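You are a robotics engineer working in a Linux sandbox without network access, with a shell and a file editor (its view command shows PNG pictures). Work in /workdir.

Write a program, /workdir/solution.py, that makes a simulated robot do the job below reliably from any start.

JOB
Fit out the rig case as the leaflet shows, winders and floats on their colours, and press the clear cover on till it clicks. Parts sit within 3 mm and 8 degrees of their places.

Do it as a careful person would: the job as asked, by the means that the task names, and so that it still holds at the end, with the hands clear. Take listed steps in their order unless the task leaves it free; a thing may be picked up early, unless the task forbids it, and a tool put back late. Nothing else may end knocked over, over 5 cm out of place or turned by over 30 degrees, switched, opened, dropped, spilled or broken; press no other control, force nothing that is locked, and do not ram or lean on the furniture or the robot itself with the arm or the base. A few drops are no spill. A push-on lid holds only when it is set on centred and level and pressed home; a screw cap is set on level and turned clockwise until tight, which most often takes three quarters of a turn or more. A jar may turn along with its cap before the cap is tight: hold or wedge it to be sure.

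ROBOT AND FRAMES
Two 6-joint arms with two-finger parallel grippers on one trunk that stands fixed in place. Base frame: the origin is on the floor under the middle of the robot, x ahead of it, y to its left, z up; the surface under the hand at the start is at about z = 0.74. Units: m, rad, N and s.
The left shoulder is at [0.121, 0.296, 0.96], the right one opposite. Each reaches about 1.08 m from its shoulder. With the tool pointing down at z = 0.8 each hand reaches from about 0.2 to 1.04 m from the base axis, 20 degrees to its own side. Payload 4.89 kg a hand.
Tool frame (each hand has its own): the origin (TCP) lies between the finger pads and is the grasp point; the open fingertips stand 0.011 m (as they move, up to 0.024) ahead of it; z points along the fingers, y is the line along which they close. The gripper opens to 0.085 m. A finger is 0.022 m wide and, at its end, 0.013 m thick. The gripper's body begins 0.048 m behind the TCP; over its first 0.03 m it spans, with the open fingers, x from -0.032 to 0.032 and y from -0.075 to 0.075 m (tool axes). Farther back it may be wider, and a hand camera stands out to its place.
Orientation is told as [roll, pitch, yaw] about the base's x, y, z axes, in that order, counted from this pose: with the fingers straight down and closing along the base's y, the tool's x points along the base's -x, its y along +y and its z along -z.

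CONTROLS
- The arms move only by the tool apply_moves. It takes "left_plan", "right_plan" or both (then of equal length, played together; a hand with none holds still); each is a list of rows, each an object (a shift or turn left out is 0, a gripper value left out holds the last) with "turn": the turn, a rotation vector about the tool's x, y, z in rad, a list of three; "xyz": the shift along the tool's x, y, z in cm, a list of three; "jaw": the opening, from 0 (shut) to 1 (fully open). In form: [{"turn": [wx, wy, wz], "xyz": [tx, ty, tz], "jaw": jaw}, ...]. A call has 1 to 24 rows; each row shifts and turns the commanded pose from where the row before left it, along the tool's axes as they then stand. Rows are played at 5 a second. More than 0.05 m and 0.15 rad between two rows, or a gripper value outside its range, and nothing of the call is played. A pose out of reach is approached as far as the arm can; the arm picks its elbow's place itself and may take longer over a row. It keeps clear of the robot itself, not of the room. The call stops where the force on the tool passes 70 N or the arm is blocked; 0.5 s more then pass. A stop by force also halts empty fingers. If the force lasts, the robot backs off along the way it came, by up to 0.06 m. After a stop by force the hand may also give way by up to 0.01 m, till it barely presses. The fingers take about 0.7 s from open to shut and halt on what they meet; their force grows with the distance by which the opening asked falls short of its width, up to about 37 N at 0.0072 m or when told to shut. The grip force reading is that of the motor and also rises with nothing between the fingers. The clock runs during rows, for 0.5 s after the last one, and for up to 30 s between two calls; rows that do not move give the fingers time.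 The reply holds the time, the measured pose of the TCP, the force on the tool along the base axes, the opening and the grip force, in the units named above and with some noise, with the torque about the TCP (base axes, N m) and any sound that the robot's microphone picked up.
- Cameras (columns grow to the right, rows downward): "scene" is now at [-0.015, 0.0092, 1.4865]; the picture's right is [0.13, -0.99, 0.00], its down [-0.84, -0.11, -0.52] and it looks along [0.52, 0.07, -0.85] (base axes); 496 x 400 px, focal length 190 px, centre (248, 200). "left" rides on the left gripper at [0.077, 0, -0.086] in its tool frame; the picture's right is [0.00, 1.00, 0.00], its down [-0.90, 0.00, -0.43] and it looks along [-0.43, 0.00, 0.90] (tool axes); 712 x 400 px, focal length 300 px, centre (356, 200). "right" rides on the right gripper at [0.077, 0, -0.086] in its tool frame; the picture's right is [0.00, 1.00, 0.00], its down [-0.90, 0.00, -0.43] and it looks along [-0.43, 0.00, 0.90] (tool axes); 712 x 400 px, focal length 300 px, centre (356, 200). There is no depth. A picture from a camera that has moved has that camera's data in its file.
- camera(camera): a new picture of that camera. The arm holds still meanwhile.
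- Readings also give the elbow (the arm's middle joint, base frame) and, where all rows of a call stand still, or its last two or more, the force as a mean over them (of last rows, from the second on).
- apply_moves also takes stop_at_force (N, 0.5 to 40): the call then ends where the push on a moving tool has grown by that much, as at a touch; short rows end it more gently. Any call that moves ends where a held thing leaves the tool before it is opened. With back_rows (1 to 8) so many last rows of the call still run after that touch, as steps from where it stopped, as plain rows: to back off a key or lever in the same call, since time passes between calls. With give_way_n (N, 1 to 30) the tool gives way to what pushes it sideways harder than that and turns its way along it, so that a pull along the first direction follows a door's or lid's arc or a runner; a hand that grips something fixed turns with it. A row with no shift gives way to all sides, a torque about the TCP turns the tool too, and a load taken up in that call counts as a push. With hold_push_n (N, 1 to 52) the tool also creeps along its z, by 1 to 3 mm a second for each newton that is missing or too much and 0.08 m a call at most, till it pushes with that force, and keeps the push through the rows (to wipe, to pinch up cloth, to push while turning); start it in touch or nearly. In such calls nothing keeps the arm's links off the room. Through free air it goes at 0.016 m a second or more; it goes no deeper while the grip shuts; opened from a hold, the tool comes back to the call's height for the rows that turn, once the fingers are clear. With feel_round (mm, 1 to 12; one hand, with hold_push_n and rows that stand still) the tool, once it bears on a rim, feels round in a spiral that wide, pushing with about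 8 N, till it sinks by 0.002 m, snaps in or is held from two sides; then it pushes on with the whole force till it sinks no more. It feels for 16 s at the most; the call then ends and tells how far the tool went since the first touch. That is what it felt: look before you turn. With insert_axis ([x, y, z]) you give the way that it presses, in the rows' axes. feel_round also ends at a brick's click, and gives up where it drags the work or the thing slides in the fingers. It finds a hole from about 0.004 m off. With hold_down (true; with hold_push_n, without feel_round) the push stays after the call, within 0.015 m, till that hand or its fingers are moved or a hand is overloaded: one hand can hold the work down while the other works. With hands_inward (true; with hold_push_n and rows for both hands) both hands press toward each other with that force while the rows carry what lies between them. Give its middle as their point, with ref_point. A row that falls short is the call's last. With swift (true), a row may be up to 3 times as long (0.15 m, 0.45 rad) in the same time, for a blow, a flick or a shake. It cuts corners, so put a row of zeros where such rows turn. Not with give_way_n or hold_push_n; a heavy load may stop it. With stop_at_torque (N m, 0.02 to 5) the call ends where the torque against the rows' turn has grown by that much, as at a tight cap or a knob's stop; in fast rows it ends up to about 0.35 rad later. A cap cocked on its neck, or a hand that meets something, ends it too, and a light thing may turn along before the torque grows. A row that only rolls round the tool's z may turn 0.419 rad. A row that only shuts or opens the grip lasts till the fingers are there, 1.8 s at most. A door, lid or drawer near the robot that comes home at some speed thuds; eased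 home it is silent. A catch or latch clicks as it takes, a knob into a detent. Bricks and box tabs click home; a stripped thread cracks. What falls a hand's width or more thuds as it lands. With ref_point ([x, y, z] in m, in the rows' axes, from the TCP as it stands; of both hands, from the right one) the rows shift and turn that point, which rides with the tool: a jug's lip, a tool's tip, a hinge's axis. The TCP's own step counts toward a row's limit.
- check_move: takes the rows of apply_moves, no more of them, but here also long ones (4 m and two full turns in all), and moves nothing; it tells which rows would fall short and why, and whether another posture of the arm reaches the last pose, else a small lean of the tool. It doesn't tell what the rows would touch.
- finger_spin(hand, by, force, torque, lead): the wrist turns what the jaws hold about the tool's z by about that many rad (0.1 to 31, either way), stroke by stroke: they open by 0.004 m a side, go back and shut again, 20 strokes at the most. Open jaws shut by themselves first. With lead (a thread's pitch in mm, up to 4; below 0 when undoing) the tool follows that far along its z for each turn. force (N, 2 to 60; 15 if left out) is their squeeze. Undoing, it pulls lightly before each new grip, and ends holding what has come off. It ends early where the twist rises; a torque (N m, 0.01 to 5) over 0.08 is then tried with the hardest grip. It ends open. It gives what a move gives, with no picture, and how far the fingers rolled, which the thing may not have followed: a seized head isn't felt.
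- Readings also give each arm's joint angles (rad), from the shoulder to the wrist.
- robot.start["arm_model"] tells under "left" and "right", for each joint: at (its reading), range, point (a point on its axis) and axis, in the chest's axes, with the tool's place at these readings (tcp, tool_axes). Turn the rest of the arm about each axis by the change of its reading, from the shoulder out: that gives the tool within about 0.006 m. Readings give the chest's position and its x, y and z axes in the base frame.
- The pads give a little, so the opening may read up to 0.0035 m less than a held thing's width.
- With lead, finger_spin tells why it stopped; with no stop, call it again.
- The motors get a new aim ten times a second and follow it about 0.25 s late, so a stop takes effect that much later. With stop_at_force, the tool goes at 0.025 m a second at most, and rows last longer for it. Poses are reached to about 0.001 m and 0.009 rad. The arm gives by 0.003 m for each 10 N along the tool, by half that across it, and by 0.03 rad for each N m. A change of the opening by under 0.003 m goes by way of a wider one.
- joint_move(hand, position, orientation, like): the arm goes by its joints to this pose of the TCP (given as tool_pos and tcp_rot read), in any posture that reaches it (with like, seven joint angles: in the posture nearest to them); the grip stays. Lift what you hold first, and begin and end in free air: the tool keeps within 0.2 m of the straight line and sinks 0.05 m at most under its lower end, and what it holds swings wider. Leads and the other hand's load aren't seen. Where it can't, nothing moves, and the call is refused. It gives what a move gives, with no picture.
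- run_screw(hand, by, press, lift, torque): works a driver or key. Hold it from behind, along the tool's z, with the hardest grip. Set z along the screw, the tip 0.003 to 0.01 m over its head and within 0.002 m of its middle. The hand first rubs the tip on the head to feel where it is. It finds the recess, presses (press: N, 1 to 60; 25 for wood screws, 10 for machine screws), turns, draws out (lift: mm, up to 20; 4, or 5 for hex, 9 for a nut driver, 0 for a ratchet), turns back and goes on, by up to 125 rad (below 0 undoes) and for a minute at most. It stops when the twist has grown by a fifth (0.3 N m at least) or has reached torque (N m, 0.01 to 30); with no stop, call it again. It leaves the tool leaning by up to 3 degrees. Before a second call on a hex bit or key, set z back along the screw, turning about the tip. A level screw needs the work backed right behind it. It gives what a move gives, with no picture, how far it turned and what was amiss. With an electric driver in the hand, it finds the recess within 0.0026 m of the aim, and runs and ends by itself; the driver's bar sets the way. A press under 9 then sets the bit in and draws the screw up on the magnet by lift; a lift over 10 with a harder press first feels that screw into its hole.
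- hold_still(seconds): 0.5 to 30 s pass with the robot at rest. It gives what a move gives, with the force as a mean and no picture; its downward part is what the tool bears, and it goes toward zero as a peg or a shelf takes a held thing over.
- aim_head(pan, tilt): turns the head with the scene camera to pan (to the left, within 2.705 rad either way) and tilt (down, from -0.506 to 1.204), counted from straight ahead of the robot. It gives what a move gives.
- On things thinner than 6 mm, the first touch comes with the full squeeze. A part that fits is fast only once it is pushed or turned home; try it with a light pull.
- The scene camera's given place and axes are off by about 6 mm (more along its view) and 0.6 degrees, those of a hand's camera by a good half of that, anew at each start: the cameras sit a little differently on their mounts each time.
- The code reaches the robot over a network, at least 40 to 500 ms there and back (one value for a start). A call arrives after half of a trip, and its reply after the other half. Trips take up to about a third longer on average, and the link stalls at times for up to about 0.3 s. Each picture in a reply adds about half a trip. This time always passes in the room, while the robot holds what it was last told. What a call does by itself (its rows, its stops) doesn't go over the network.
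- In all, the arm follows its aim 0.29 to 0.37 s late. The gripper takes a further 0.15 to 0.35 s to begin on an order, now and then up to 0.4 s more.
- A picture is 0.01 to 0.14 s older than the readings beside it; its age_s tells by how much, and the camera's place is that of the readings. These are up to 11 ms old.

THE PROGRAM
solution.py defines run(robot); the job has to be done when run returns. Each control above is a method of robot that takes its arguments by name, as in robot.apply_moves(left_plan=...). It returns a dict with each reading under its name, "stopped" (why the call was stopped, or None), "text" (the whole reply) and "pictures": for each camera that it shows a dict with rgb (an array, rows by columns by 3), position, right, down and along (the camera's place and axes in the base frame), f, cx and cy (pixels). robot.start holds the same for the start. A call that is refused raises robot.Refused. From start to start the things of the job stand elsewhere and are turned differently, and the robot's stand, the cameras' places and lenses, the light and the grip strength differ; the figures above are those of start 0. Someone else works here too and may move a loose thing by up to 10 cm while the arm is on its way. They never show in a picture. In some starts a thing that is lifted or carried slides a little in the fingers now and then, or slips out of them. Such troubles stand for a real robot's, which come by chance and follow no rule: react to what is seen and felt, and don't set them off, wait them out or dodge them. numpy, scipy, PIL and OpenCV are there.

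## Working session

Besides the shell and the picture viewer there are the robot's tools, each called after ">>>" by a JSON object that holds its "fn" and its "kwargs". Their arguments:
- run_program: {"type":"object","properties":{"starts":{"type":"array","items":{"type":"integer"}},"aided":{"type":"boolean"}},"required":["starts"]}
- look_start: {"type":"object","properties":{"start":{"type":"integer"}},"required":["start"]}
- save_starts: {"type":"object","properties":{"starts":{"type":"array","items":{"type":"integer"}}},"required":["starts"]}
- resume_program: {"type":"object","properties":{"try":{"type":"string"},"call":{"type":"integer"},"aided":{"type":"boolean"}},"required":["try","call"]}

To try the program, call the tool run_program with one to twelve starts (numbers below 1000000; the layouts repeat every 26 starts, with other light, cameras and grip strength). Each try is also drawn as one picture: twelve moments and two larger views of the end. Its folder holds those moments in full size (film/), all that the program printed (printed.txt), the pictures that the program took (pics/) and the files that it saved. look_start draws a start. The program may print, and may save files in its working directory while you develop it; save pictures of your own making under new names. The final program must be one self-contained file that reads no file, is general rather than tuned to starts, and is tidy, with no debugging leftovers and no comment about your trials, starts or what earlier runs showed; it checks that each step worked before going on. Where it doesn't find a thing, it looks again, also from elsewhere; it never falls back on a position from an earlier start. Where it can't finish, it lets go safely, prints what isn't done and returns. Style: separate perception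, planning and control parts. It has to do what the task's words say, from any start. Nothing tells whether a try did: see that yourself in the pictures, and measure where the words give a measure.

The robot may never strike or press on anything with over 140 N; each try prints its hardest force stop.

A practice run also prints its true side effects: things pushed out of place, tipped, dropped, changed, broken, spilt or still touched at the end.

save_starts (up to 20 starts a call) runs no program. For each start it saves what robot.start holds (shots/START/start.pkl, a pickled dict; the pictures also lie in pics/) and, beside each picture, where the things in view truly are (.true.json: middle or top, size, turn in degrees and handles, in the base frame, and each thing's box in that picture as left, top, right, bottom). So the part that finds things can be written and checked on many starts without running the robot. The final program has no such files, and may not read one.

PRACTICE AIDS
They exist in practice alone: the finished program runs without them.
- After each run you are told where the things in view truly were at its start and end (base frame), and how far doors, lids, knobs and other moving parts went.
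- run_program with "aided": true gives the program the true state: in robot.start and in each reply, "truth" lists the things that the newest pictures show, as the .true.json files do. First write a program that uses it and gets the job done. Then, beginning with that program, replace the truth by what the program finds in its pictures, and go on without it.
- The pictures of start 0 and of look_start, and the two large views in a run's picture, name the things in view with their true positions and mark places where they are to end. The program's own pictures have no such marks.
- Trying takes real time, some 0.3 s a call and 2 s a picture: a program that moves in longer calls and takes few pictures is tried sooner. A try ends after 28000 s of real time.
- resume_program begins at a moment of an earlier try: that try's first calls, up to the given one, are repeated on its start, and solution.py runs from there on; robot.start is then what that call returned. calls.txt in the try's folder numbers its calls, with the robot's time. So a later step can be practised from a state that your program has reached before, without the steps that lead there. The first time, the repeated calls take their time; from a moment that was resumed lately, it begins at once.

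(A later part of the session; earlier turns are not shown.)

```bash
cd /workdir && cat src/f_hand.py; cat dev/t_363b.py dev/t_363c.py dev/t_tumb.py dev/t_tumb2.py; cat dev/faults.py
```

```text
# ---------------------------------------------------------------- control: one hand

TRAVEL_HEIGHT = TABLE + 0.092
MOST_ROWS = 24


class Setback(Exception):
    """A step didn't work out; the job looks again and goes on from what it finds.

    It may name the hand and the tool pose that didn't serve."""

    def __init__(self, why, hand=None, tool=None):
        super().__init__(why)
        self.hand, self.tool = hand, tool


class Shortfall(Setback):
    """The arm didn't get as far as it was told to."""


class Obstruction(Setback):
    """The fingers met something that wasn't known to be there."""


class NoClick(Setback):
    """The cover was pressed on and didn't snap."""


def rows_through(start, poses):
    """The rows that lead the tool from the start through these poses."""
    steps = [a.inverse() @ b for a, b in zip([start] + poses, poses)]
    return [{"xyz": (100 * step.p).tolist(), "turn": turn_vector(step.R).tolist()} for step in steps]


def straight(start, shift, step):
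    count = max(1, int(np.ceil(np.linalg.norm(shift) / step)))
    return [start.shifted(shift * (k + 1) / count) for k in range(count)]


class Aim:
    """The pose that the robot is told to hold. The arm misses it a little, so it is estimated (Kalman)."""

    def __init__(self, tool):
        self.pose, self.spread = tool, np.diag([1 * MM] * 3 + [0.003] * 3) ** 2

    def move(self, pose):
        """Rows are relative, so an error in the turn carries over into the place."""
        carry = np.eye(6)
        carry[:3, 3:] = np.cross(pose.p - self.pose.p, np.eye(3))
        self.pose = pose
        self.spread = carry @ self.spread @ carry.T + np.diag([0.05 * MM] * 3 + [1e-4] * 3) ** 2

    def halt(self, tool, way):
        """A touch ended a straight move along this way where the tool now is."""
        self.move(self.pose.shifted(way * np.dot(tool.p - self.pose.p, way)))
        self.spread[:3, :3] += np.outer(way, way) * MM ** 2

    def observe(self, tool, scatter):
        miss = self.pose.step_to(tool)
        if np.linalg.norm(miss[:3]) > 6 * MM or np.linalg.norm(miss[3:]) > 0.03:
            self.spread = self.spread + np.diag([5 * MM] * 3 + [0.02] * 3) ** 2
        gain = self.spread @ np.linalg.inv(self.spread + np.diag([scatter] * 3 + [0.0025] * 3) ** 2)
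        self.pose = self.pose.nudged(gain @ miss)
        self.spread = self.spread - gain @ self.spread


class Hand:
    """An arm with its gripper and camera. The hands share one dict of the latest readings."""

    def __init__(self, robot, name, readings):
        self.robot, self.name, self.readings = robot, name, readings
        chest = Pose(readings["chest position"], np.array(readings["chest axes"]).T)
        self.arm = Kinematics(readings["arm_model"][name], chest)
        self.camera = Camera(readings["pictures"][name], self.tool)
        self.side = 1 if name == "left" else -1
        self.aim = Aim(self.tool)
        self.load, self.load_width = np.zeros((0, 3)), 0.0
        self.skyline = Terrain([])
        self.sounds = []
        self.parked = False

    def read(self, what):
        return np.array(self.readings[f"{self.name}_{what}"])

    @property
    def tool(self):
        return Pose(self.read("tool_pos"), Rotation.from_euler("xyz", self.read("tcp_rot")).as_matrix() @ TOOL_DOWN)

    @property
    def opening(self):
        return float(self.read("gripper_width"))

    @property
    def holding(self):
        return self.opening > 0.6 * self.load_width > 0

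    def look(self):
        return View(self.robot.camera(camera=self.name)["pictures"][self.name], self.camera, self.tool, self.opening)

    def play(self, rows, **options):
        """Play the rows; returns why the robot stopped short, if it did."""
        self.parked = False
        for first in range(0, len(rows), MOST_ROWS):
            reply = self.robot.apply_moves(**{f"{self.name}_plan": rows[first:first + MOST_ROWS]}, **options)
            self.readings.update(reply)
            self.sounds.append(str(reply.get("heard")))
            if reply["stopped"] or "out of reach" in reply["text"]:
                return reply["stopped"] or "out of reach"
        return None

    def move(self, poses, rest, **options):
        """Lead the tool through the poses; False if a touch that was asked for ended that."""
        start = self.aim.pose
        stopped = self.play(rows_through(start, poses) + [{}] * rest, **options)
        if not stopped:
            self.aim.move(poses[-1])
            self.aim.observe(self.tool, 0.6 * MM + 0.025 * np.linalg.norm(poses[-1].p - ([start] + poses)[-2].p))
        elif "as much as was asked" in stopped:
            self.aim.halt(self.tool, unit(poses[-1].p - start.p))
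        else:
            self.aim = Aim(self.tool)
        if self.load_width and (not self.holding or "left the tool" in (stopped or "")):
            raise Setback("it slipped out of the fingers")
        if stopped == "out of reach":
            raise Shortfall(f"the {self.name} arm fell short of its way")
        if stopped and "as much as was asked" not in stopped:
            raise Setback(f"the {self.name} hand was stopped on its way")
        return not stopped

    def shift(self, step):
        """Make a short move through free air: a shift and a turn."""
        count = int(max(np.linalg.norm(step[:3]) / 0.008, np.linalg.norm(step[3:]) / 0.05)) + 1
        self.move([self.aim.pose.nudged(step * (k + 1) / count) for k in range(count)], 1)

    def line_up(self, goal, tolerance=0.4 * MM):
        """Bring the tool exactly over the goal, going by its readings."""
        for _ in range(3):
            miss = self.tool.step_to(goal) * [1, 1, 0, 1, 1, 1]
            if np.linalg.norm(miss[:3]) < tolerance and abs(miss[5]) < 8 * tolerance and np.linalg.norm(miss[3:]) < 0.015:
                return
            self.shift(miss)

    def lower(self, height, force, step):
        """Go straight down to this height, ever slower; False if a touch ended that."""
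        poses, drop = [self.aim.pose], self.aim.pose.p[2] - height
        while drop > 0.1 * MM:
            row = min(drop, np.clip((drop - 0.015) / 4, step, 5 * MM))
            poses.append(poses[-1].shifted(-row * UP))
            drop -= row
        return len(poses) == 1 or self.move(poses[1:], 0, stop_at_force=force)

    def descend(self, goal, force, step):
        """Go over the goal and down to it; False if a touch ended that."""
        miss = self.aim.pose.step_to(goal) * [1, 1, 0, 1, 1, 1]
        if np.linalg.norm(miss[:3]) > 0.5 * MM or np.linalg.norm(miss[3:]) > 0.005:
            self.shift(miss)
        return self.lower(goal.p[2], force, step)

    def lift(self, height):
        self.shift(np.r_[height * UP, 0, 0, 0])

    def wipe(self, shift, force):
        """Move sideways while pressing down lightly."""
        self.play(rows_through(self.aim.pose, straight(self.aim.pose, shift, 2 * MM)) + [{}], hold_push_n=force)
        self.aim = Aim(self.tool)

    def back_off(self, opening):
        """Open the fingers and draw them back the way they point."""
        self.load, self.load_width = np.zeros((0, 3)), 0.0
        self.set_opening(opening)
        self.move(straight(self.aim.pose, -0.07 * self.tool.axis, 0.012), 0)

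    def set_opening(self, opening):
        self.play([{"jaw": float(np.clip(opening / FULL_OPENING, 0, 1))}, {}])

    def let_go(self, opening):
        self.load, self.load_width = np.zeros((0, 3)), 0.0
        self.set_opening(opening)
        self.rise()

    def raised(self, pose):
        """The pose, lifted if need be till hand and load pass over everything."""
        lowest = pose.outward(np.vstack([hand_corners(0.02), self.load]))[:, 2].min()
        return pose.shifted(max(0.0, TRAVEL_HEIGHT - lowest) * UP)

    def rise(self):
        shift = self.raised(self.aim.pose).p - self.aim.pose.p
        if shift[2] > 3 * MM:
            self.move(straight(self.aim.pose, shift, 0.012), 0)

    def route(self, waypoints):
        """Poses at travel height from where the hand is over each of the waypoints; gently with a load."""
        poses, joints = [self.raised(self.aim.pose)], self.read("joint angles")[self.arm.live]
        step = 0.028 if self.load_width else 0.045
        for waypoint in map(self.raised, waypoints):
            poses += map(self.raised, self.arm.path(poses[-1], joints, waypoint, step))
            joints = self.arm.inverse([waypoint])[0][0]
        return self.vaulted(poses, step)

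    def vaulted(self, poses, step):
        """The route, led over the tall things if it comes near them: straight up, across and straight down."""
        girth = np.vstack([hand_corners(self.opening), self.load, [0, 0, -0.3]])
        lifts = [self.skyline.lift_over(pose.outward(girth)) for pose in poses]
        height = max((pose.p[2] + lift for pose, lift in zip(poses, lifts) if lift > 0), default=0)
        if not height:
            return poses
        high = [pose.shifted(max(0, height - pose.p[2]) * UP) for pose in poses]
        return (poses[:1] + straight(poses[0], high[0].p - poses[0].p, step)
                + high + high[-1:] + straight(high[-1], poses[-1].p - high[-1].p, step))

    def in_reach(self, poses):
        """Whether the robot itself finds these poses within reach, in this order."""
        picked = np.unique(np.linspace(0, len(poses) - 1, MOST_ROWS).round().astype(int))
        rows = rows_through(self.aim.pose, [poses[k] for k in picked])
        try:
            return "every row is in reach" in self.robot.check_move(**{f"{self.name}_plan": rows})["text"]
        except self.robot.Refused:
            return False

    def ways_to(self, goal):
        """Checked routes to over the goal: straight, or else bent away from the robot."""
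        if self.arm.inverse([self.raised(goal)])[1][0] < 0.03:
            return
        middle = (self.tool.p + goal.p) / 2
        detour = Pose([max(middle[0], 0.42), middle[1], max(middle[2], 0.9)], TOOL_DOWN)
        outward = self.tool.shifted([0.1, 0, 0])
        for waypoints in ([goal], [detour, goal], [outward, detour, goal]):
            poses = self.route(waypoints)
            yield poses[1:] if self.in_reach(poses + [goal.shifted([-2 * MM, 0, -3 * MM])]) else None

    def can_reach(self, goal):
        return any(self.ways_to(goal))

    def travel(self, goal):
        """Go up and across to over the goal; False if there is no way."""
        for tried in range(3):
            try:
                self.rise()
                poses = next(filter(None, itertools.islice(self.ways_to(goal), tried, None)), None)
                if poses is not None:
                    self.move(poses, 2)
                return poses is not None
            except Shortfall:
                pass
        return False

    def park(self):
        if not self.parked:
            self.parked = self.travel(Pose([0.4, 0.38 * self.side, 1.4], TOOL_DOWN))
exec(open('/workdir/dev/rp.py').read()); import json
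from PIL import Image
cams=cams_of('037_start363'); L=load_log('037_start363'); r=L[0][2]
given={h:Camera(pic(L,0,h),start_tool(r,h)).given for h in HANDS}
fs=sorted(glob.glob('/workdir/runs/036_start363/pics/*t.png'),key=lambda f:int(f.split('/')[-1].split('_')[0]))
def view(f):
    j=json.load(open(f[:-4]+'.json')); h=f[:-4].split('_')[-1]
    R=Rotation.from_matrix(np.column_stack([j['right'],j['down'],j['along']])).as_matrix()
    v=View({**j,'rgb':np.array(Image.open(f).convert('RGB'))},cams[h],Pose(j['position'],R)@given[h].inverse(),0.03); v.n=int(f.split('/')[-1].split('_')[0]); return v
case=level_pose(0.413,-0.213,TABLE,np.radians(96))
meta=[(f,json.load(open(f[:-4]+'.json'))) for f in fs]
cal=[k for k,(f,j) in enumerate(meta) if abs(np.linalg.norm(np.array(j['position'])-case.p)-0.235)<0.025 and np.dot(unit(case.p-j['position']),j['along'])>0.9]
runs=[k for k in cal if all(k+d in cal for d in range(5)) and k-1 not in cal]
print([meta[k][0].split('/')[-1] for k in runs])
sc=Scene(); sc.board=level_pose(0.52,0.195,TABLE,-np.pi/2); sc.seats=seats(WINDER_COLOURS,FLOAT_COLOURS); name='large sinker'

rows=[]
for k in runs[2:5]:
    V=[view(fs[k+d]) for d in range(5)]
    sc.seated=set(list(SHAPES)[:10]); sc.poses={}; sc.move_case(fit_case(V[:1],[spot_case(V[:1],*around(case.p,0.03))])[0])
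    p=sc.case.outward([0.109,-0.06,0.03]); sc_,pose=sc.fit_tumbled(name,V,sc.case.outward([0.096,-0.048,0.03]))
    print(V[0].n,sc_,pose and (sc.case.inward(pose.p)*1000).round())
    if pose: print([round(float(v.at(v.glints*v.clear,eye_of(SHAPES[name],pose))[0]),2) for v in V],np.degrees(np.arccos(pose.axis[2])))
    rows.append(np.hstack([drawfit(v,name,pose,p,60,2) for v in V]))
Image.fromarray(np.vstack(rows)).save('/workdir/v/a.png')
exec(open('/workdir/dev/rp.py').read()); import json
from PIL import Image
cams=cams_of('037_start363'); L=load_log('037_start363'); r=L[0][2]
given={h:Camera(pic(L,0,h),start_tool(r,h)).given for h in HANDS}
fs=sorted(glob.glob('/workdir/runs/036_start363/pics/*t.png'),key=lambda f:int(f.split('/')[-1].split('_')[0]))
def view(f):
    j=json.load(open(f[:-4]+'.json')); h=f[:-4].split('_')[-1]
    R=Rotation.from_matrix(np.column_stack([j['right'],j['down'],j['along']])).as_matrix()
    v=View({**j,'rgb':np.array(Image.open(f).convert('RGB'))},cams[h],Pose(j['position'],R)@given[h].inverse(),0.03); v.n=int(f.split('/')[-1].split('_')[0]); return v
case=level_pose(0.413,-0.213,TABLE,np.radians(96))
meta=[(f,json.load(open(f[:-4]+'.json'))) for f in fs]
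cal=[k for k,(f,j) in enumerate(meta) if abs(np.linalg.norm(np.array(j['position'])-case.p)-0.235)<0.025 and np.dot(unit(case.p-j['position']),j['along'])>0.9]
runs=[k for k in cal if all(k+d in cal for d in range(5)) and k-1 not in cal]
print([meta[k][0].split('/')[-1] for k in runs])
sc=Scene(); sc.board=level_pose(0.52,0.195,TABLE,-np.pi/2); sc.seats=seats(WINDER_COLOURS,FLOAT_COLOURS); name='large sinker'

rows=[]; shape=SHAPES[name]
for k in runs[2:4]:
    V=[view(fs[k+d]) for d in range(5)]
    sc.seated=set(list(SHAPES)[:10]); sc.poses={}; sc.move_case(fit_case(V[:1],[spot_case(V[:1],*around(case.p,0.03))])[0])
    p=sc.case.outward([0.109,-0.06,0.03]); S=sc.sights_down_to(name,V,p)
    st=ranked(sweep(S,shape,[Pose(p,a) for a in attitudes(shape,range(0,181,18),0.33)],shift_grid(0.004,np.arange(-4,5,2)*MM)))[:3]
    for s,g in st:
        f=fit_shape(S,shape,g,LOOSE,FAR[2:]+(1.2,)); r,pose=rate(S,shape,f)
        print(len(S),'sweep %.2f fit %.2f rate %.2f'%(s,f[0],r),(sc.case.inward(pose.p)*1000).round(),round(np.degrees(np.arccos(pose.axis[2]))),'plaus',sc.plausible(shape,g),sc.plausible(shape,pose),[round(float(v.at(v.glints*v.clear,eye_of(shape,pose))[0]),2) for v in V])
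    pose=fit_shape(S,shape,st[0][1],LOOSE,FAR[2:]+(1.2,))[1]
    rows.append(np.hstack([drawfit(v,name,pose,p,60,2) for v in V]))
    rows.append(np.hstack([drawfit(v,name,pose,p,60,2,paint=v.paint('lead')) for v in V]))
Image.fromarray(np.vstack(rows)).save('/workdir/v/a.png')
# t_tumb.py RUN:upto:name ... : the case search on the five views that end at this call
exec(open('/workdir/dev/ex.py').read())
for a in sys.argv[1:]:
    run,upto,name=a.split(':'); run='037_start'+run; upto=int(upto)
    E=list(examines(run)); e=[e for e in E if e['i']<=upto][-1]; L=e['L']; sc=e['sc']; sc.poses.pop(name,None)
    V=[view_at(L,i,e['cams']) for i in shots(L,0,upto)[-5:]]
    s2,T=scene_of(L,upto); true=np.array(T[name]['centre'])
    sc.move_case(fit_case(V[:1],[s2.case],sc.bodies())[0])
    t=time.process_time(); fits=ranked(sc.search_case(V,name))
    print(a,(sc.case.inward(true)*1000).round(),T[name]['tilt'],'%.0f s'%(time.process_time()-t),[(round(float(s),2),round(np.linalg.norm(p.p-true)*1000),round(np.degrees(np.arccos(p.axis[2])))) for s,p,_ in fits[:4]],flush=True)
# t_tumb2.py RUN...: close fits of things that truly lie in the case, and of guesses in the case where nothing is
exec(open('/workdir/dev/ex.py').read())
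for run in sys.argv[1:]:
    seen=collections.Counter() if (collections:=__import__('collections')) else 0
    for e in examines('037_start'+run):
        sc,name,g=e['sc'],e['name'],e['guess']
        if SHAPES[name].kind not in os.environ.get('K','winder tub sinker float') or not sc.in_case(g.p,0.012) or not e['truth']: continue
        true=np.array(e['truth']['centre']); there=np.linalg.norm((true-g.p)[:2])<0.04
        seen[name,there]+=1
        if seen[name,there]>5: continue
        V=e['views'](); S=sc.sights_of(name,V,g)
        if not S: continue
        f=lambda s,p: 'none' if p is None else '%.2f %2.0fmm t%3.0f'%(s,np.linalg.norm(p.p-true)*1000,np.degrees(np.arccos(p.axis[2])))
        t=time.process_time(); new=sc.fit_tumbled(name,V,g.p)
        print(run,e['i'],name,'there' if there else 'NOT','tt',e['truth']['tilt'],'| old',f(e['got'][0],e['pose']),'| new',f(*new),new[1] and name in SINKERS and [round(float(v.at(v.glints*v.clear,eye_of(SHAPES[name],new[1]))[0]),1) for v in V] or '','%.0fs'%(time.process_time()-t),flush=True)


import os, re
_start = int(re.findall(r"start(\d+)", os.getcwd())[-1])
_rng = np.random.default_rng(_start)
_plan = FAULTS.get(_start % 26, FAULTS.get("all", {}))
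_todo = {k: list(v) for k, v in _plan.items() if v}
_insert, _fit_part = Carry.insert, Job.fit_part
def _drop(self):
    kind = (_todo.get(self.name) or [None]).pop(0)
    if kind is None: return _insert(self)
    hand, scene = self.hand, self.scene
    seat = self.transfer.leave.tool; take = self.transfer.home.tool
    if kind == "keep":
        hand.travel(seat); print(f"  [{_T['n']}] DROP keep", self.name); raise Setback("kept for practice")
    if kind == "lift": goal = take.shifted([*_rng.uniform(-0.006, 0.006, 2), 0])
    elif kind == "way": goal = Pose(take.p + _rng.uniform(0.15, 0.6) * (seat.p - take.p), (take if _rng.random() < 0.5 else seat).R)
    elif kind == "case": goal = Pose(seat.p + _rng.uniform(0.0, 0.06) * unit(take.p - seat.p), seat.R)
    elif kind == "over": goal = seat
    elif kind == "path":
        pts = [take.p + t * (seat.p - take.p) for t in np.linspace(0, 1, 200)]
        pts = [p for p in pts if scene.in_case(p, -0.005) and np.linalg.norm((p - seat.p)[:2]) > 0.008] or [seat.p]
        goal = Pose(pts[_rng.integers(len(pts))], seat.R)
    hand.travel(goal.nudged(np.r_[0, 0, 0, _rng.uniform(-0.04, 0.04, 3)]))
    print(f"  [{_T['n']}] DROP", kind, self.name)
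    hand.set_opening(min(hand.opening + 0.012, 0.085)); hand.play([{"jaw": 0}, {}])
    raise Setback("dropped for practice")
Carry.insert = _drop
def _only(self, name):
    only = _plan.get("only", ONLY)
    if only is None or name in only: _fit_part(self, name)
Job.fit_part = _only
_advance, _do = Job.advance, Job.do
_drags = list(_plan.get("drag", []))
def _adv(self, name):
    if name in _drags:
        _drags.remove(name); ok = self.drag_clear(self.planner(name)); print(f"  [{_T['n']}] FORCED drag", name, ok)
        if ok: return True
    return _advance(self, name)
Job.advance = _adv
def _do2(self):
    if _plan.get("only", ONLY) == ["cover"]:
        self.lookout.get_bearings(); _fit_part(self, "cover")
    else: _do(self)
Job.do = _do2
```

```bash
cd /workdir && cp dev/final_035.py solution.py && cat dev/ed.py dev/rp.py dev/ex.py && cat src/b1_models.py src/b3_places.py
```

```text
def sub(f,a,b,cnt=1):
    f='/workdir/src/'+f if not f.startswith(('dev','/')) else f
    s=open(f).read(); assert a in s,(f,a[:60]); open(f,'w').write(s.replace(a,b,cnt))
def between(f,a,b,new):
    f='/workdir/src/'+f
    s=open(f).read(); i=s.index(a); j=s.index(b,i) if b else len(s); open(f,'w').write(s[:i]+new+s[j:])
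exec(open('/workdir/dev/lib.py').read())
def load_log(run):
    d=glob.glob(f'/workdir/runs/{run}*')[0]
    L=[x for f in sorted(glob.glob(d+'/log*.pk')) for x in pickle.load(open(f,'rb'))]
    for m,k,r in L:
        for p in (r.get('pictures') or {}).values(): p['png']=p['rgb']; p['rgb']=None
    return L
def pic(L,i,c=None):
    r=L[i][2]['pictures']; p=dict(r[c or L[i][1]['camera']]); p['rgb']=cv2.imdecode(p['png'],1); return p
_w=open('/workdir/dev/wrap.py').read(); exec(_w[:_w.index('class _Rec')])
class Done(Exception): pass
class Replay:
    class Refused(Exception): pass
    def __init__(s,L,upto=None): s.L=L; s.i=0; s.upto=upto or len(L)-1; s.start=s.rep(0)
    def rep(s,i):
        d=dict(s.L[i][2])
        if d.get('pictures'): d['pictures']={c:pic(s.L,i,c) for c in d['pictures']}
        for t in d.get("truth") or []: _truth[_names.get(t["name"], t["name"].replace("rig ", ""))] = t
        _T['n']=i; return d
    def __getattr__(s,m):
        def f(**k):
            s.i+=1
            if s.i>s.upto: raise Done()
            if s.L[s.i][0]!=m: print('DIVERGED at',s.i,m,s.L[s.i][0]); raise Done()
            return s.rep(s.i)
        return f
def replay(run,upto=None):
    L=load_log(run); job=Job(Replay(L,upto))
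    try: job.do()
    except Done: pass
    return job,L
def reading(L,i):
    while 'left_tool_pos' not in L[i][2]: i-=1
    return L[i][2]
def view_at(L,i,cams):
    h=L[i][1]['camera']; r=reading(L,i); v=View(pic(L,i),cams[h],start_tool(r,h),r[h+'_gripper_width']); v.hand=h; v.i=i
    v.truth={_names.get(t["name"], t["name"].replace("rig ", "")):t for t in L[i][2].get('truth',[])}; return v
def cams_of(run):
    f=f'/tmp/cams_{run}.pk'
    if not os.path.exists(f):
        L=load_log(run); hands={}
        rb=Replay(L); rd=dict(rb.start); out={}
        for h in HANDS:
            c=Camera(rd['pictures'][h],start_tool(rd,h)); idx=[i for i,(m,k,r) in enumerate(L) if m=='camera' and k['camera']==h][:8]
            V=[view_at(L,i,{h:c}) for i in idx]; V=[v for v in V if v.pose.p[2]<1.05][:6]
            t=[v.truth['case'] for v in V if 'case' in v.truth][0]; g=level_pose(*t['centre'][:2],TABLE,np.radians(t['yaw']))
            case,sc=fit_case(V,[fit_case([v],[spot_case([v],*around(g.p,0.05))])[0] for v in V],calibrate=True)
            out[h]=(c.mount.p,c.mount.R,white_balance(V,case))
        pickle.dump(out,open(f,'wb'))
    o=pickle.load(open(f,'rb')); cams={}
    for h in HANDS:
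        c=Camera.__new__(Camera); c.mount=c.given=Pose(*o[h][:2]); c.gains=o[h][2]; cams[h]=c
    return cams
def crop(v,p,r=60,z=3):
    c=np.round(v.project(np.array(p))).astype(int); im=np.pad(np.clip(v.rgb*110/np.median(v.rgb),0,255),((400,400),(400,400),(0,0)))
    c=np.clip(c,-300,[1000,700])
    return cv2.resize(im[c[1]+400-r:c[1]+400+r,c[0]+400-r:c[0]+400+r],None,fx=z,fy=z,interpolation=cv2.INTER_CUBIC).clip(0,255)
def shots(L,a,b): return [i for i in range(a,min(b+1,len(L))) if L[i][0]=='camera']
def drawfit(v,name,pose,centre,r=55,z=3,paint=None,col=(0,255,0),im=None):
    c=np.round(v.project(np.array(centre))).astype(int)
    if im is None:
        if paint is None: im=crop(v,centre,r,z)
        else: im=np.dstack([cv2.resize(np.pad(paint*255,400)[c[1]+400-r:c[1]+400+r,c[0]+400-r:c[0]+400+r],None,fx=z,fy=z)]*3)
    im=np.ascontiguousarray(im).astype(np.uint8)
    if pose is not None:
        for pts,_,_ in outline(v,SHAPES[name],pose,3):
            for p in (v.project(pts)-c+r+0.5)*z: cv2.circle(im,(int(p[0]),int(p[1])),1,col,-1)
    return im
def scene_of(L,i,without=()):
    T={}
    for m,k,r in L[:i+1]:
        for t in r.get('truth') or []: T[_names.get(t["name"], t["name"].replace("rig ", ""))]=t
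    sc=Scene(); lp=lambda t:level_pose(*t['centre'][:2],TABLE,np.radians(t['yaw']))
    sc.case=lp(T['case']); sc.board=lp(T['case parts board'])
    return sc,T
exec(open('/workdir/dev/rp.py').read())
def unplain(d):
    f=lambda p: p and Pose(*p); sc=Scene(); sc.case,sc.board,sc.leaflet=f(d['case']),f(d['board']),f(d['leaflet'])
    sc.poses={k:f(v) for k,v in d['poses'].items()}; sc.seats={k:f(v) for k,v in d['seats'].items()}; sc.seated=set(d['seated']); return sc
def examines(run):
    D=pickle.load(open(f'/workdir/dev/ex_{run}.pk','rb')); L=load_log(run); cams={}
    for h,(p,R,g) in D['cams'].items():
        c=Camera.__new__(Camera); c.mount=c.given=Pose(p,R); c.gains=g; cams[h]=c
    r=L[0][2]; chest=Pose(r["chest position"], np.array(r["chest axes"]).T); arms={h:Kinematics(r["arm_model"][h],chest) for h in HANDS}
    for e in D['ex']:
        idx=shots(L,e['i']-14,e['i'])[-2:]
        e['views']=lambda idx=idx:[view_at(L,i,cams) for i in idx]; e['sc']=unplain(e['scene']); e['guess']=Pose(*e['guess']); e['pose']=e['got'][1] and Pose(*e['got'][1]); e['arms']=arms; e['run']=run; e['L']=L; e['cams']=cams
        yield e


# ---------------------------------------------------------------- shapes of the things

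TABLE = 0.74
FULL_OPENING = 0.085

# The case, in mm from its middle on the table. Rings are x, y, top and outer radius.
CUPS = np.array([[-93.1, -38, 21.5, 11.15], [-56, -38, 21.5, 13.15], [-15, -38, 21.5, 15.15]])
POSTS = np.array([[50, -38, 19.5, 8.1], [92, -38, 19.5, 8.1]])
TUB_RING = np.array([87, 36, 17.5, 25.2])
RINGS = np.vstack([CUPS, POSTS, TUB_RING])
POCKETS = np.array([[-97.0 + 34 * k, 36] for k in range(5)])
POCKET_SIDE = (11.5, 20.0, 22.4)
RIM = (119.8, 71.9, 22.7)


def circle(count):
    angles = np.arange(count) * 2 * np.pi / count
    return np.stack([np.cos(angles), np.sin(angles), np.zeros(count)], 1)


def case_edges():
    """Points on the outer top edges of the case's walls, with their outward directions."""
    points, outward = [], []
    for x, y, top, radius in RINGS:
        rays = circle(int(3 * radius) + 8)
        points.append([x, y, top] + radius * rays)
        outward.append(rays)

    def straight(middle, direction, half, spacing):
        along = np.cross(UP, direction)
        points.append(middle + np.outer(np.arange(-half, half + 0.01, spacing), along))
        outward.append(np.tile(direction, (len(points[-1]), 1)))

    for sign in (-1.0, 1.0):
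        straight([sign * RIM[0], 0, RIM[2]], [sign, 0, 0], 65, 5)
        straight([0, sign * RIM[1], RIM[2]], [0, sign, 0], 115, 5)
        for x, y in POCKETS:
            straight([x + sign * POCKET_SIDE[0], y, POCKET_SIDE[2]], [sign, 0, 0], 16, 4)
    return np.vstack(points) * MM, np.vstack(outward)


def in_walls(points):
    """Whether any of these points of the case's frame lies within one of its walls."""
    flat, height = points[:, None, :2] / MM, points[:, 2:] / MM
    across, along = np.moveaxis(np.abs(flat - POCKETS), 2, 0)
    walls = (((np.abs(flat) - RIM[:2]).max(2), RIM[2]),
             (np.where(along < POCKET_SIDE[1], across - POCKET_SIDE[0], 1), POCKET_SIDE[2]),
             (np.linalg.norm(flat - RINGS[:, :2], axis=2) - RINGS[:, 3], RINGS[:, 2]))
    return any(((-2.5 < beyond) & (beyond < 0) & (height < top - 1)).any() for beyond, top in walls)


def box_corners(low, high):
    return np.array(list(itertools.product(*zip(low, high))), float)


def fingertip_lead(opening):
    """How far the fingertips stand ahead of the TCP at this opening."""
    sine = (opening / 2 - 5.2 * MM) / (57.15 * MM)
    return 24.4 * MM - 57.15 * MM * (1 - np.sqrt(1 - sine ** 2))


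def finger_boxes(opening):
    """Boxes (low and high corner, tool frame) round both fingers and their links."""
    pad, tip = opening / 2 / MM, fingertip_lead(opening) / MM
    boxes = [((-11, pad, tip - 6), (11, pad + 10, tip)),
             ((-11, pad, tip - 42), (11, pad + 13, tip - 6)),
             ((-18, max(pad - 6, 0), tip - 58), (18, pad + 33, tip - 40)),
             ((-19, 0, -100), (19, max(pad + 33, 66), tip - 54))]
    mirrored = [((a[0], -b[1], a[2]), (b[0], -a[1], b[2])) for a, b in boxes]
    return np.array(boxes + mirrored) * MM

BOARD_BODIES = ([BOARD.points] + [body for x in (-110, -55, 0, 55, 110) for body in pocket(x, 95, 9)]
                + [ring(8.5, 24, x, -40) for x in (-65, 130)]
                + [ring(radius, 17.5, x, -40) for x, radius in ((-130, 13.5), (0, 11.5), (65, 15.5))]
                + [block(10, 14, 0, 26, x, y) for x, y in ((-97, -105), (-43, -105), (-98, 20), (98, 20))])
CASE_FLOOR = 5
CASE_BLOCK = block(247, 151, 0, 23)
CASE_BODIES = ([block(247, 151, 0, CASE_FLOOR)]
               + [block(6.5, 151, 0, 23, x=x) for x in (-120.2, 120.2)]
               + [block(247, 6.5, 0, 23, y=y) for y in (-72.2, 72.2)]
               + [block(8, 11, 0, 23, x=x) for x in (-113, 113)]
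               + [block(11, 8, 0, 23, 18, y) for y in (-65, -7)]
               + [body for x, y in POCKETS for body in pocket(x, y, CASE_FLOOR)]
               + [ring(radius, top, x, y) for x, y, top, radius in RINGS])
COVER_BLOCK = block(247, 151, -42, 20)
COVER_LEDGE = 12
WINDER_COLOURS = ("red", "orange", "yellow", "green", "blue")
FLOAT_COLOURS = ("orange", "white")
SINKERS = ("small sinker", "medium sinker", "large sinker")

# How far each kind goes down into its holder, and how far short of the bottom the fingers must leave it.
SEAT_DEPTH = {"divider": 17.7 * MM, "winder": 17.4 * MM, "tub": 12.5 * MM, "sinker": 16.5 * MM,
              "float": 14.5 * MM, "cover": 10.7 * MM}
SHORT_FALL = {"small sinker": 7.5 * MM, "medium sinker": 3.5 * MM}


def upright(shape):
    """The axes of a thing that stands as it does in the case."""
    return turn([0, np.pi / 2, 0]) if shape.kind == "winder" else np.eye(3)


def bulk(name):
    """Points round all of a thing, also where it is clear."""
    return np.vstack([COVER_BLOCK, SHAPES[name].points]) if name == "cover" else SHAPES[name].points


def seats(pocket_colours, post_colours):
    """Each thing's place in the case, given the colours of the pockets and posts in their order."""
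    spots = {"long divider": (0, 0), "short divider": (18, -35.5), "tub": TUB_RING[:2], "cover": (0, 0),
             **dict(zip(SINKERS, CUPS[:, :2])),
             **{f"{colour} winder": spot for colour, spot in zip(pocket_colours, POCKETS)},
             **{f"{colour} float": spot for colour, spot in zip(post_colours, POSTS[:, :2])}}
    places = {}
    for name, spot in spots.items():
        shape = SHAPES[name]
        axes = yawed(np.pi / 2) if name == "short divider" else upright(shape)
        height = shape.size[2] / 2 + COVER_LEDGE * MM if name == "cover" else shape.depth(axes) + CASE_FLOOR * MM
        places[name] = Pose([*np.multiply(spot, MM), height], axes)
    return places
```

```bash
cd /workdir && cat src/e2_grasps.py src/e1_terrain.py
```

```text
# ---------------------------------------------------------------- planning: grips and transfers

PAD = 11 * MM
STEEPEST = np.radians(58)
CHANGE_OF_HANDS = 2.0
STROKE = 0.02
MEETING_PLACES = [(x, y, TABLE + 0.16) for x in (0.42, 0.5) for y in (0.0, -0.12, 0.12)]


class Grip:
    """A way to hold a thing: the tool's pose in the thing's frame, and the width between the pads.

    Made from the middle of the fingertips, the way the fingers point and the line they close on.
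    With feel, the fingertips go up to that much deeper, down to what the thing lies on or stands between.
    The fingers open by no more than the gap (mm) on each side. In a rough grip they may brush the thing first."""

    def __init__(self, tips, along, closing, width, cost=0.0, feel=0.0, gap=np.inf, rough=False):
        along = unit(along)
        self.tool = Pose(np.subtract(tips, fingertip_lead(width) * along),
                         np.column_stack([np.cross(closing, along), closing, along]))
        self.width, self.cost, self.feel, self.gap, self.rough = width, cost, feel, gap, rough


def slanted_grips(shape):
    """Grips across a round thing that also serve where its axis is level."""
    radius, half = shape.size[0] / 2, shape.size[2] / 2
    for degrees, cost in ((45, 2.0), (38, 2.5), (52, 2.5), (33, 3.0), (57, 3.0),
                          (90, 3.0), (75, 3.5), (105, 3.5), (120, 4.0)):
        sine, cosine = np.sin(np.radians(degrees)), np.cos(np.radians(degrees))
        for low, extra in ((2 * MM, 0.0), (4.5 * MM, 2.0)):
            across = min(radius - low - PAD * abs(cosine), max(PAD * cosine, 6 * MM))
            height = -2 * MM if shape.kind == "float" else low - half + PAD * sine
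            if degrees >= 75:
                height = {"float": 4 * MM, "sinker": -5 * MM}.get(shape.kind, 0.0) - 6 * MM * cosine
            for side in (1, -1):
                yield Grip([across, 0, height], [sine, 0, -cosine], [0, side, 0], 2 * radius, cost + extra)


@functools.cache
def rough_grips(shape):
    """Further grips across or along a round thing, good enough to lay it elsewhere. A float is held askew too."""
    length = shape.size[2]
    widest = {"float": [5 * MM], "sinker": [4 * MM - length / 2, length / 2 - 16 * MM]}.get(shape.kind, [0.0])
    grips = []
    for depth, aside, side in itertools.product((8, 5, 2.5), (0, 4, -4, 8, -8), (1, -1)):
        cost = 3 + 12 / depth + abs(aside) / 3
        grips.append(Grip([depth * MM, aside * MM, 0], [1, 0, 0], side * UP, length, cost + 1.5, rough=True))
        skews = (0, 0.35, -0.35, 0.6, -0.6) if shape.kind == "float" and aside == 0 else (0,)
        for skew, slant, height in itertools.product(skews, np.radians(np.arange(30, 181, 15)), widest):
            axes = turn([skew, 0, 0]) @ turn([0, -slant, 0])
            width = np.ptp(shape.pieces[0][0] @ axes[:, 1]) if skew else shape.size[0]
            grips.append(Grip(height * UP + axes @ [aside * MM, 0, -depth * MM], -axes[:, 2], side * axes[:, 1],
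                              width, cost + 8 * abs(skew), rough=True))
    return sorted(grips, key=lambda grip: grip.cost)


def top_grips(name):
    """Grips from above on a standing thing; on a round one they may lean a little."""
    shape = SHAPES[name]
    top, width = shape.size[2] / 2, 15.7 * MM if name == "cover" else shape.size[1]
    heights = {"divider": [top - 18 * MM, top - 12 * MM], "cover": [top - 14 * MM], "tub": [4 * MM, 7 * MM],
               "sinker": top - np.array([23, 20]) * MM, "float": [-3 * MM, 0]}[shape.kind]
    shifts = {"long divider": (0, 20, -20, 40, -40, 70, -70), "short divider": (0, 10, -10, 18, -18)}.get(name, (0,))
    leans = (0, 0.15, -0.15) if name == "cover" else (0, 0.2, -0.2, 0.4, -0.4)
    for (rank, height), shift, lean in itertools.product(enumerate(heights), shifts, leans):
        yield Grip([(shift + 8 * lean) * MM, 0, height + 2 * MM * abs(lean)], [np.sin(lean), 0, -np.cos(lean)],
                   [0, 1, 0], width, 1.5 * rank + abs(shift) / 15 + 2 * abs(lean))
    if shape.kind == "sinker":
        yield Grip([0, 0, top - 16.8 * MM], -UP, [0, 1, 0], width, 3.0, feel=1.5 * MM, gap=2.5)


def edge_grips(shape, pose):
    """Grips on the edges of a divider that lies at this pose: from straight above, or square to its face."""
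    length, thickness, height = shape.size / MM
    sections = [(block(0, thickness, -height / 2, height / 2, shift), pose.R[:, 0], abs(shift) / 50)
                for shift in (0, 12, -12, 24, -24, 50, -50, 75, -75, 100, -100) if abs(shift) < length / 2]
    if shape.size[0] < FULL_OPENING:
        sections += [(block(length, thickness, shift - 8, shift + 8), pose.axis, abs(shift) / 10) for shift in (0, 12, -12)]
    for (corners, edge, cost), side, clear in itertools.product(sections, (1, -1), (1.2, 2.7)):
        points, edge = pose.outward(corners), unit(edge * [1, 1, 0])
        level = np.cross(UP, edge)
        sloping = unit(np.cross(pose.R[:, 1] * np.sign(pose.R[2, 1]), edge))
        closings = [level, sloping] if angle_between(level, sloping) > 0.03 else [level]
        for closing, lean in itertools.product(closings, (0, 0.25, -0.25, 0.45, -0.45, 0.7, -0.7)):
            up, middle = np.cross(edge, closing), points.mean(0)
            tips = middle + (((points - middle) @ up).min() + clear * MM) * up
            tips += PAD * np.sign(lean) * (np.cos(lean) * edge + np.sin(lean) * up)
            along = np.sin(lean) * edge - np.cos(lean) * up
            yield Grip(pose.inward(tips), along @ pose.R, side * closing @ pose.R, np.ptp(points @ closing),
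                       cost + clear + 10 * abs(lean), feel=6 * MM)


@functools.cache
def grips_of(name):
    shape = SHAPES[name]
    grips = list(slanted_grips(shape)) if shape.round else []
    if shape.kind == "winder":
        grips += [Grip([-height * MM, 0, 0], [1, 0, 0], UP, shape.size[2], cost)
                  for height, cost in ((5, 0), (10, 1.5), (14, 3))]
    else:
        grips += top_grips(name)
    return sorted(grips, key=lambda grip: grip.cost)


def likenesses(shape):
    """The turns that leave a thing looking the same."""
    count = 24 if shape.round else 2
    turns = list(yawed(np.arange(count) * 2 * np.pi / count))
    if shape.kind in ("winder", "divider"):
        turns += [axes @ turn([np.pi, 0, 0]) for axes in turns]
    return [Pose(R=axes) for axes in turns]


def plumbed(shape, pose):
    """The same pose of a round thing, with its x pointing as far down as it can."""
    if not shape.round or abs(pose.axis[2]) > 0.995:
        return pose
    across = unit(np.cross(UP, pose.axis))
    return Pose(pose.p, np.column_stack([np.cross(across, pose.axis), across, pose.axis]))


def swept_width(shape, thing, tool, width):
    """How wide a round thing is to slanted fingers that come straight down past it."""
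    points, up = tool.inward(thing.outward(shape.points)), tool.R[2]
    depths = fingertip_lead(width) - points[:, 2]
    passing = points + np.outer(depths / up[2], up)
    return 2 * np.abs(passing[(depths > 0) & (np.abs(passing[:, 0]) < PAD + 3 * MM), 1]).max(initial=0)


def hands_clear(tool, width, other, other_width):
    """Whether two hands at these poses, opened round things of these widths, stay clear of each other."""
    points = other.inward(tool.outward(hand_surface(round(width / MM) + 18)))[:, None]
    boxes = np.vstack([finger_boxes(other_width + 18 * MM), HAND_BODY])
    return not ((points > boxes[:, 0] - 3 * MM) & (points < boxes[:, 1] + 3 * MM)).all(2).any()


def meeting_axes(giving, taking, side):
    """How to turn a thing so that two tools' axes, given in its frame, lean alike, the second from this side."""
    down, across = unit(giving + taking), unit(giving - taking)
    return np.column_stack([-UP, [0, side, 0], [side, 0, 0]]) @ np.array([down, across, np.cross(down, across)])


class Stance:
    """Where the tool stands to take or leave a thing, and how far the fingers open there."""

    def __init__(self, thing, tool, opening, joints, cost):
        self.thing, self.tool, self.opening, self.joints, self.cost = thing, tool, opening, joints, cost


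class Transfer:
    """One hand's way of taking a thing and leaving it elsewhere, or else back at home.

    Where it is left to the other hand, that hand's transfer follows."""

    def __init__(self, hand, grip, take, leave, home=None, follows=None):
        self.hand, self.grip, self.take, self.leave = hand, grip, take, leave
        self.home, self.follows = home or take, follows
        self.cost = grip.cost + take.cost + leave.cost + 0.1 * abs(take.joints[5] - leave.joints[5])


class Planner:
    """Plans how the hands can move one thing among all the others."""

    TAKE_GAPS, LEAVE_GAPS = (9, 6, 4, 2.5), (4, 2.5, 1.5)

    def __init__(self, arms, scene, name, without=()):
        self.arms, self.scene, self.name, self.shape = arms, scene, name, SHAPES[name]
        self.terrain = Terrain(obstacles(scene, [name, *without]))
        self.refused = []

    def doubt(self, hand, tool):
        """The cost of being like poses that haven't served: the more alike, the higher."""
        cost = 0.0
        for other in (other for name, other in self.refused if name == hand):
            apart, lean = np.linalg.norm(other.p - tool.p), angle_between(other.axis, tool.axis)
            if apart < 0.02 and lean < 0.15:
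                cost += np.inf if angle_between(other.R[:, 0], tool.R[:, 0]) < 0.4 else 2.0
            elif apart < 0.05 and lean < 0.5:
                cost += 0.5
        return cost

    def stances(self, hand, grip, poses, gaps):
        """The free and reachable stances for this grip with the thing like any of these poses, best first."""
        things = [plumbed(self.shape, pose) @ likeness for pose in poses for likeness in likenesses(self.shape)]
        return self.stances_at(hand, grip, things, gaps)

    def stances_at(self, hand, grip, things, gaps):
        arm, terrain, width = self.arms[hand], self.terrain, round(grip.width / MM)
        pairs = [(thing, thing @ grip.tool) for thing in things]
        pairs = [(thing, tool) for thing, tool in pairs if -tool.axis[2] > np.cos(STEEPEST)
                 and abs(tool.R[2, 1]) < 0.8 and terrain.room(tool.outward(hand_surface(width)))]
        if not pairs:
            return []
        joints, room = arm.inverse([tool for _, tool in pairs] + [tool.shifted(0.09 * UP) for _, tool in pairs])
        joints, slack = joints[:len(pairs)], np.minimum(*np.split(room, 2))
        found = []
        for (thing, tool), q, free, clear in zip(pairs, joints, slack, terrain.clears_wrist(arm.forward(joints)[2])):
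            if free < 0.04 or not clear:
                continue
            swept = swept_width(self.shape, thing, tool, grip.width) if self.shape.round and not grip.rough else 0
            rooms = [(terrain.room(tool.outward(hand_surface(round(width + 2 * gap)))), gap)
                     for gap in gaps if (swept / MM - width) / 2 - 1 < gap <= grip.gap]
            cost, gap = min(((4 / margin + 6 / gap, gap) for margin, gap in rooms if margin), default=(np.inf, 0))
            cost += 3 * angle_between(tool.axis, -UP) + 10 * max(0, 0.3 - free) + 0.15 * abs(q[5]) + self.doubt(hand, tool)
            if np.isfinite(cost):
                found.append(Stance(thing, tool, min(grip.width + 2 * gap * MM, FULL_OPENING), q, cost))
        return sorted(found, key=lambda stance: stance.cost)

    def transfer(self, start, goals, grips=None):
        """The best way to bring the thing from one pose to any of the goals, or None."""
        best, least = None, np.inf
        for grip in grips or grips_of(self.name):
            for rank, hand in enumerate(self.arms):
                if grip.cost + CHANGE_OF_HANDS * rank + 3.5 > least:
                    break
                takes = self.stances(hand, grip, [start], self.TAKE_GAPS)
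                leaves = self.stances(hand, grip, goals, self.LEAVE_GAPS) if takes else []
                for take, leave in itertools.product(takes[:8], leaves[:8]):
                    transfer = Transfer(hand, grip, take, leave)
                    if transfer.cost + CHANGE_OF_HANDS * rank < least:
                        best, least = transfer, transfer.cost + CHANGE_OF_HANDS * rank
        return best

    def grips_at(self, pose):
        lies = self.shape.kind == "divider" and abs(pose.R[2, 1]) > 0.7
        return grips_of(self.name) + (list(edge_grips(self.shape, pose)) if lies else [])

    def handover(self, start, seat):
        """A way for one hand to take a divider and pass it to the other, which brings it to the seat; or None."""
        def options(pose, gaps):
            return [(grip.cost + stance.cost, hand, grip, stance) for hand in self.arms for grip in self.grips_at(pose)
                    for stance in self.stances(hand, grip, [pose], gaps)[:1]]

        pairs = itertools.product(options(start, self.TAKE_GAPS), options(seat, self.LEAVE_GAPS))
        for (_, giver, first, take), (_, taker, second, leave) in sorted(pairs, key=lambda pair: pair[0][0] + pair[1][0]):
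            for likeness in likenesses(self.shape) if giver != taker else []:
                taking = likeness @ second.tool
                if not (0.7 < angle_between(first.tool.axis, taking.axis) < 1.7
                        and hands_clear(first.tool, first.width, taking, second.width)):
                    continue
                axes = meeting_axes(first.tool.axis, taking.axis, np.sign(self.arms[taker].foot[1]))
                meetings = [Pose(place, axes) for place in MEETING_PLACES
                            if self.terrain.room(Pose(place, axes).outward(self.shape.points))]
                for give in self.stances_at(giver, first, meetings, (6,)):
                    for receive in self.stances_at(taker, second, [give.thing @ likeness], (9,)):
                        homes = self.stances(taker, second, [self.scene.board @ Pose(HOLDERS[self.name])], self.LEAVE_GAPS)
                        return Transfer(giver, first, take, give,
                                        follows=Transfer(taker, second, receive, leave, (homes + [leave])[0]))
        return None

    def free_spots(self, near):
        """Points on the flat of the board or table with room all round, the handiest first."""
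        scene = self.scene
        grid = floor_grid(*WORK_AREA, 0, 0.01).reshape(-1, 3)
        grid = grid[scene.inland(grid) > 0.03]
        grid = grid[[not scene.in_case(point) for point in grid]]
        grid[:, 2] = self.terrain.level(self.terrain.heights, grid)
        radii = np.arange(3, 60, 3) * MM
        rings = self.terrain.level(self.terrain.heights, grid[:, None, None] + np.multiply.outer(radii, circle(72)))
        steps = rings - grid[:, None, None, 2]
        blocked = (steps > MM).any(2) | ((steps < -MM).any(2) & (radii < self.shape.size[0] / 2 + 8 * MM))
        room = np.where(blocked.any(1), radii[blocked.argmax(1)], radii[-1])
        cost = np.linalg.norm((grid - near)[:, :2], axis=1) - 8 * room
        usable = (grid[:, 2] < BOARD_TOP + MM) & (room > self.shape.size[0] / 2 + 10 * MM)
        spots = []
        for spot in grid[usable][np.argsort(cost[usable])]:
            if all(np.linalg.norm(spot - other) > 0.05 for other in spots):
                spots.append(spot)
        return spots

    def standing_at(self, spot):
        axes = upright(self.shape)
        yaws = np.arange(8) * np.pi / 8 if self.shape.kind == "winder" else [0.0]
        return [Pose(spot + self.shape.depth(axes) * UP, yawed(yaw) @ axes) for yaw in yaws]

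    def lying_at(self, spot):
        """Poses on this spot in which the thing lies so that it can be stood up there."""
        attitudes = [np.eye(3)] if self.shape.kind == "winder" else lying(6, 2 * np.pi)
        poses = [Pose(spot + self.shape.depth(axes) * UP, axes) for axes in attitudes]
        return [pose for pose in poses if self.transfer(pose, self.standing_at(spot))]

    def free_grips(self, start, grips):
        """Those of the grips by which a hand can take the thing from this pose."""
        return (grip for grip in grips if any(self.stances(hand, grip, [start], self.TAKE_GAPS) for hand in self.arms))

    def can_take(self, start):
        rough = rough_grips(self.shape) if self.shape.round else []
        return any(self.free_grips(start, self.grips_at(start) + rough))

    def stopover(self, start, seat, shunned=None):
        """A way to stand the thing, or else to lay it, on a free spot on the way to its seat; or None."""
        spots = [spot for spot in self.free_spots((start.p + seat.p) / 2)[:12]
                 if (shunned is None or np.linalg.norm(spot - shunned) > 0.1)
                 and self.transfer(self.standing_at(spot)[0], [seat])]
        for grips in (grips_of(self.name), rough_grips(self.shape)):
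            grips = list(itertools.islice(self.free_grips(start, grips), 40))
            for poses_at in (self.standing_at, self.lying_at) if grips else ():
                ways = filter(None, (self.transfer(start, poses_at(spot), grips) for spot in spots))
                ways = itertools.islice(ways, 3 + len(self.refused) // 2)
                found = [(way.cost + 0.5 * rank, way) for rank, way in enumerate(ways)]
                if found:
                    return min(found, key=lambda pair: pair[0])[1]
        return None

    def refuge(self, transfer):
        """Where to leave the thing if its transfer fails. A round one may roll, so that is well within the table."""
        spots = self.free_spots((self.scene.board.p + self.scene.case.p) / 2)[:6] if self.shape.round else []
        stances = (stance for spot in spots if np.linalg.norm(spot - transfer.leave.thing.p) > 0.05
                   for stance in self.stances(transfer.hand, transfer.grip, self.standing_at(spot), self.LEAVE_GAPS))
        return next(stances, transfer.home)

    def drag(self, start):
        """A way to roll or slide a lying thing off what hems it in, under the shut fingertips; or None."""
        terrain, points = self.terrain, start.outward(self.shape.points)
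        low, high = points[:, 2].min(), points[:, 2].max()
        if high - low > self.shape.size.min() + 9 * MM:
            return None
        gaps, ways = terrain.gaps(low + 4 * MM), []
        for way in circle(16):
            room = [min(terrain.cells(gaps, points + share * STROKE * way).min(), 25) for share in (0, 0.5, 1, 1.5)]
            ahead = start.p + STROKE * way[None]
            if (min(room[1:3]) > room[0] - 1 and np.mean(room[1:]) > room[0] + 2 and self.scene.inland(ahead)[0] > -0.032
                    and terrain.level(terrain.heights, ahead)[0] > low - 4 * MM):
                ways.append((-np.mean(room[1:]), way))
        top, grip = points[points[:, 2] > high - 0.7 * MM].mean(0), Grip(np.zeros(3), -UP, [0, 1, 0], 0.0, rough=True)
        for (_, way), behind, hand in itertools.product(sorted(ways, key=lambda pair: pair[0]), (4 * MM, 0, -4 * MM), self.arms):
            things = [Pose(top - behind * way, axes) for axes in yawed(np.arange(12) * np.pi / 6)]
            for take in self.stances_at(hand, grip, things, (0.4,)):
                for leave in self.stances_at(hand, grip, [take.thing.shifted(STROKE * way)], (0.4,)):
                    return Transfer(hand, grip, take, leave)
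        return None


# ---------------------------------------------------------------- planning: free room

HAND_BODY = np.array([((-32, -45, -100), (32, 45, -48)), ((-52, -17, -116), (-30, 17, -79)),
                      ((30, -16, -116), (97, 16, -82)), ((-36, -36, -200), (36, 36, -100))]) * MM
WRIST_RADIUS = 0.07


def box_surface(low, high, spacing):
    lines = [np.linspace(a, b, int(np.ceil((b - a) / spacing)) + 1) for a, b in zip(low, high)]
    points = np.stack(np.meshgrid(*lines), -1).reshape(-1, 3)
    return points[(np.isclose(points, low) | np.isclose(points, high)).any(1)]


@functools.cache
def hand_surface(opening_mm):
    """Points (tool frame) all over the hand at this opening."""
    fingers = finger_boxes(opening_mm * MM)
    return np.vstack([box_surface(*box, (3 if box[1, 2] > -0.02 else 6) * MM) for box in fingers]
                     + [box_surface(*box, 9 * MM) for box in HAND_BODY])


def hand_corners(opening):
    return np.vstack([box_corners(*box) for box in (*finger_boxes(opening), *HAND_BODY)])


def leaflet_bodies(leaflet):
    """Convex bodies round the leaning leaflet, and round the room beside and behind it, which is not looked at."""
    bodies = []
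    for share in np.arange(0, 1, 0.02) if leaflet is not None else ():
        left, right = (LEAFLET_WIDTH / 2 + (0.008 if share < limit else 0.8) for limit in (0.9, 0.3))
        bodies.append(leaflet.outward(box_corners((-left, share * LEAFLET_DEPTH - 0.003, 0),
                                                  (right, LEAFLET_DEPTH + 0.1, (share + 0.02) * LEAFLET_HEIGHT))))
    return bodies


def obstacles(scene, without):
    """Convex bodies round all that is known to stand on the table."""
    bodies = [*map(scene.case.outward, CASE_BODIES), *map(scene.board.outward, BOARD_BODIES), *scene.bodies(without)]
    if "cover" in scene.poses and "cover" not in without:
        bodies.append(scene.poses["cover"].outward(COVER_BLOCK))
    return bodies + leaflet_bodies(scene.leaflet)


class Terrain:
    """How high things stand on the table, in mm on a 1 mm grid, widened by each of the margins."""

    CORNER, CELLS = np.array([-0.1, -0.9]), (1800, 1400)
    MARGINS = (1, 2, 3, 5, 8)

    def __init__(self, bodies):
        heights = np.zeros(self.CELLS, np.uint8)
        for corners in sorted(bodies, key=lambda corners: corners[:, 2].max()):
            hull = cv2.convexHull(np.round((corners[:, :2] - self.CORNER) / MM).astype(np.int32))
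            cv2.fillConvexPoly(heights, hull, int(np.clip((corners[:, 2].max() - TABLE) / MM + 0.5, 0, 255)))
        self.heights = heights
        self.widened = [cv2.dilate(heights, cv2.getStructuringElement(cv2.MORPH_ELLIPSE, (2 * margin + 1,) * 2))
                        for margin in self.MARGINS]
        self.coarse = cv2.dilate(heights, np.ones((2 * int(WRIST_RADIUS / MM),) * 2, np.uint8))

    def cells(self, grid, points):
        columns, rows = np.moveaxis(np.round((points[..., :2] - self.CORNER) / MM).astype(int), -1, 0)
        return grid[rows.clip(0, self.CELLS[0] - 1), columns.clip(0, self.CELLS[1] - 1)]

    def level(self, heights, points):
        return TABLE + MM * self.cells(heights, points)

    def room(self, points):
        """The widest margin (mm) by which the points keep clear, when lowered to their place."""
        points = points[points[:, 2] < self.level(self.widened[-1], points) + 0.8 * MM]
        room = 0
        for margin, heights in zip(self.MARGINS, self.widened):
            if (points[:, 2] < self.level(heights, points) + 0.8 * MM).any():
                break
            room = margin
        return room

    def lift_over(self, points):
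        """How much higher the points have to be to pass well over everything."""
        return (self.level(self.coarse, points) + 0.02 - points[:, 2]).max()

    def gaps(self, height):
        """For each cell, how far (mm) it is to the nearest thing that stands higher than this."""
        return cv2.distanceTransform((TABLE + MM * self.heights <= height).astype(np.uint8), cv2.DIST_L2, 5)

    def clears_wrist(self, joints):
        """For rows of joint points: whether forearm and wrist stay over everything."""
        points = np.concatenate([joints[:, 3:], (joints[:, 2:3] + joints[:, 3:4]) / 2], 1)
        return (points[..., 2] - WRIST_RADIUS > self.level(self.coarse, points)).all(1)
```

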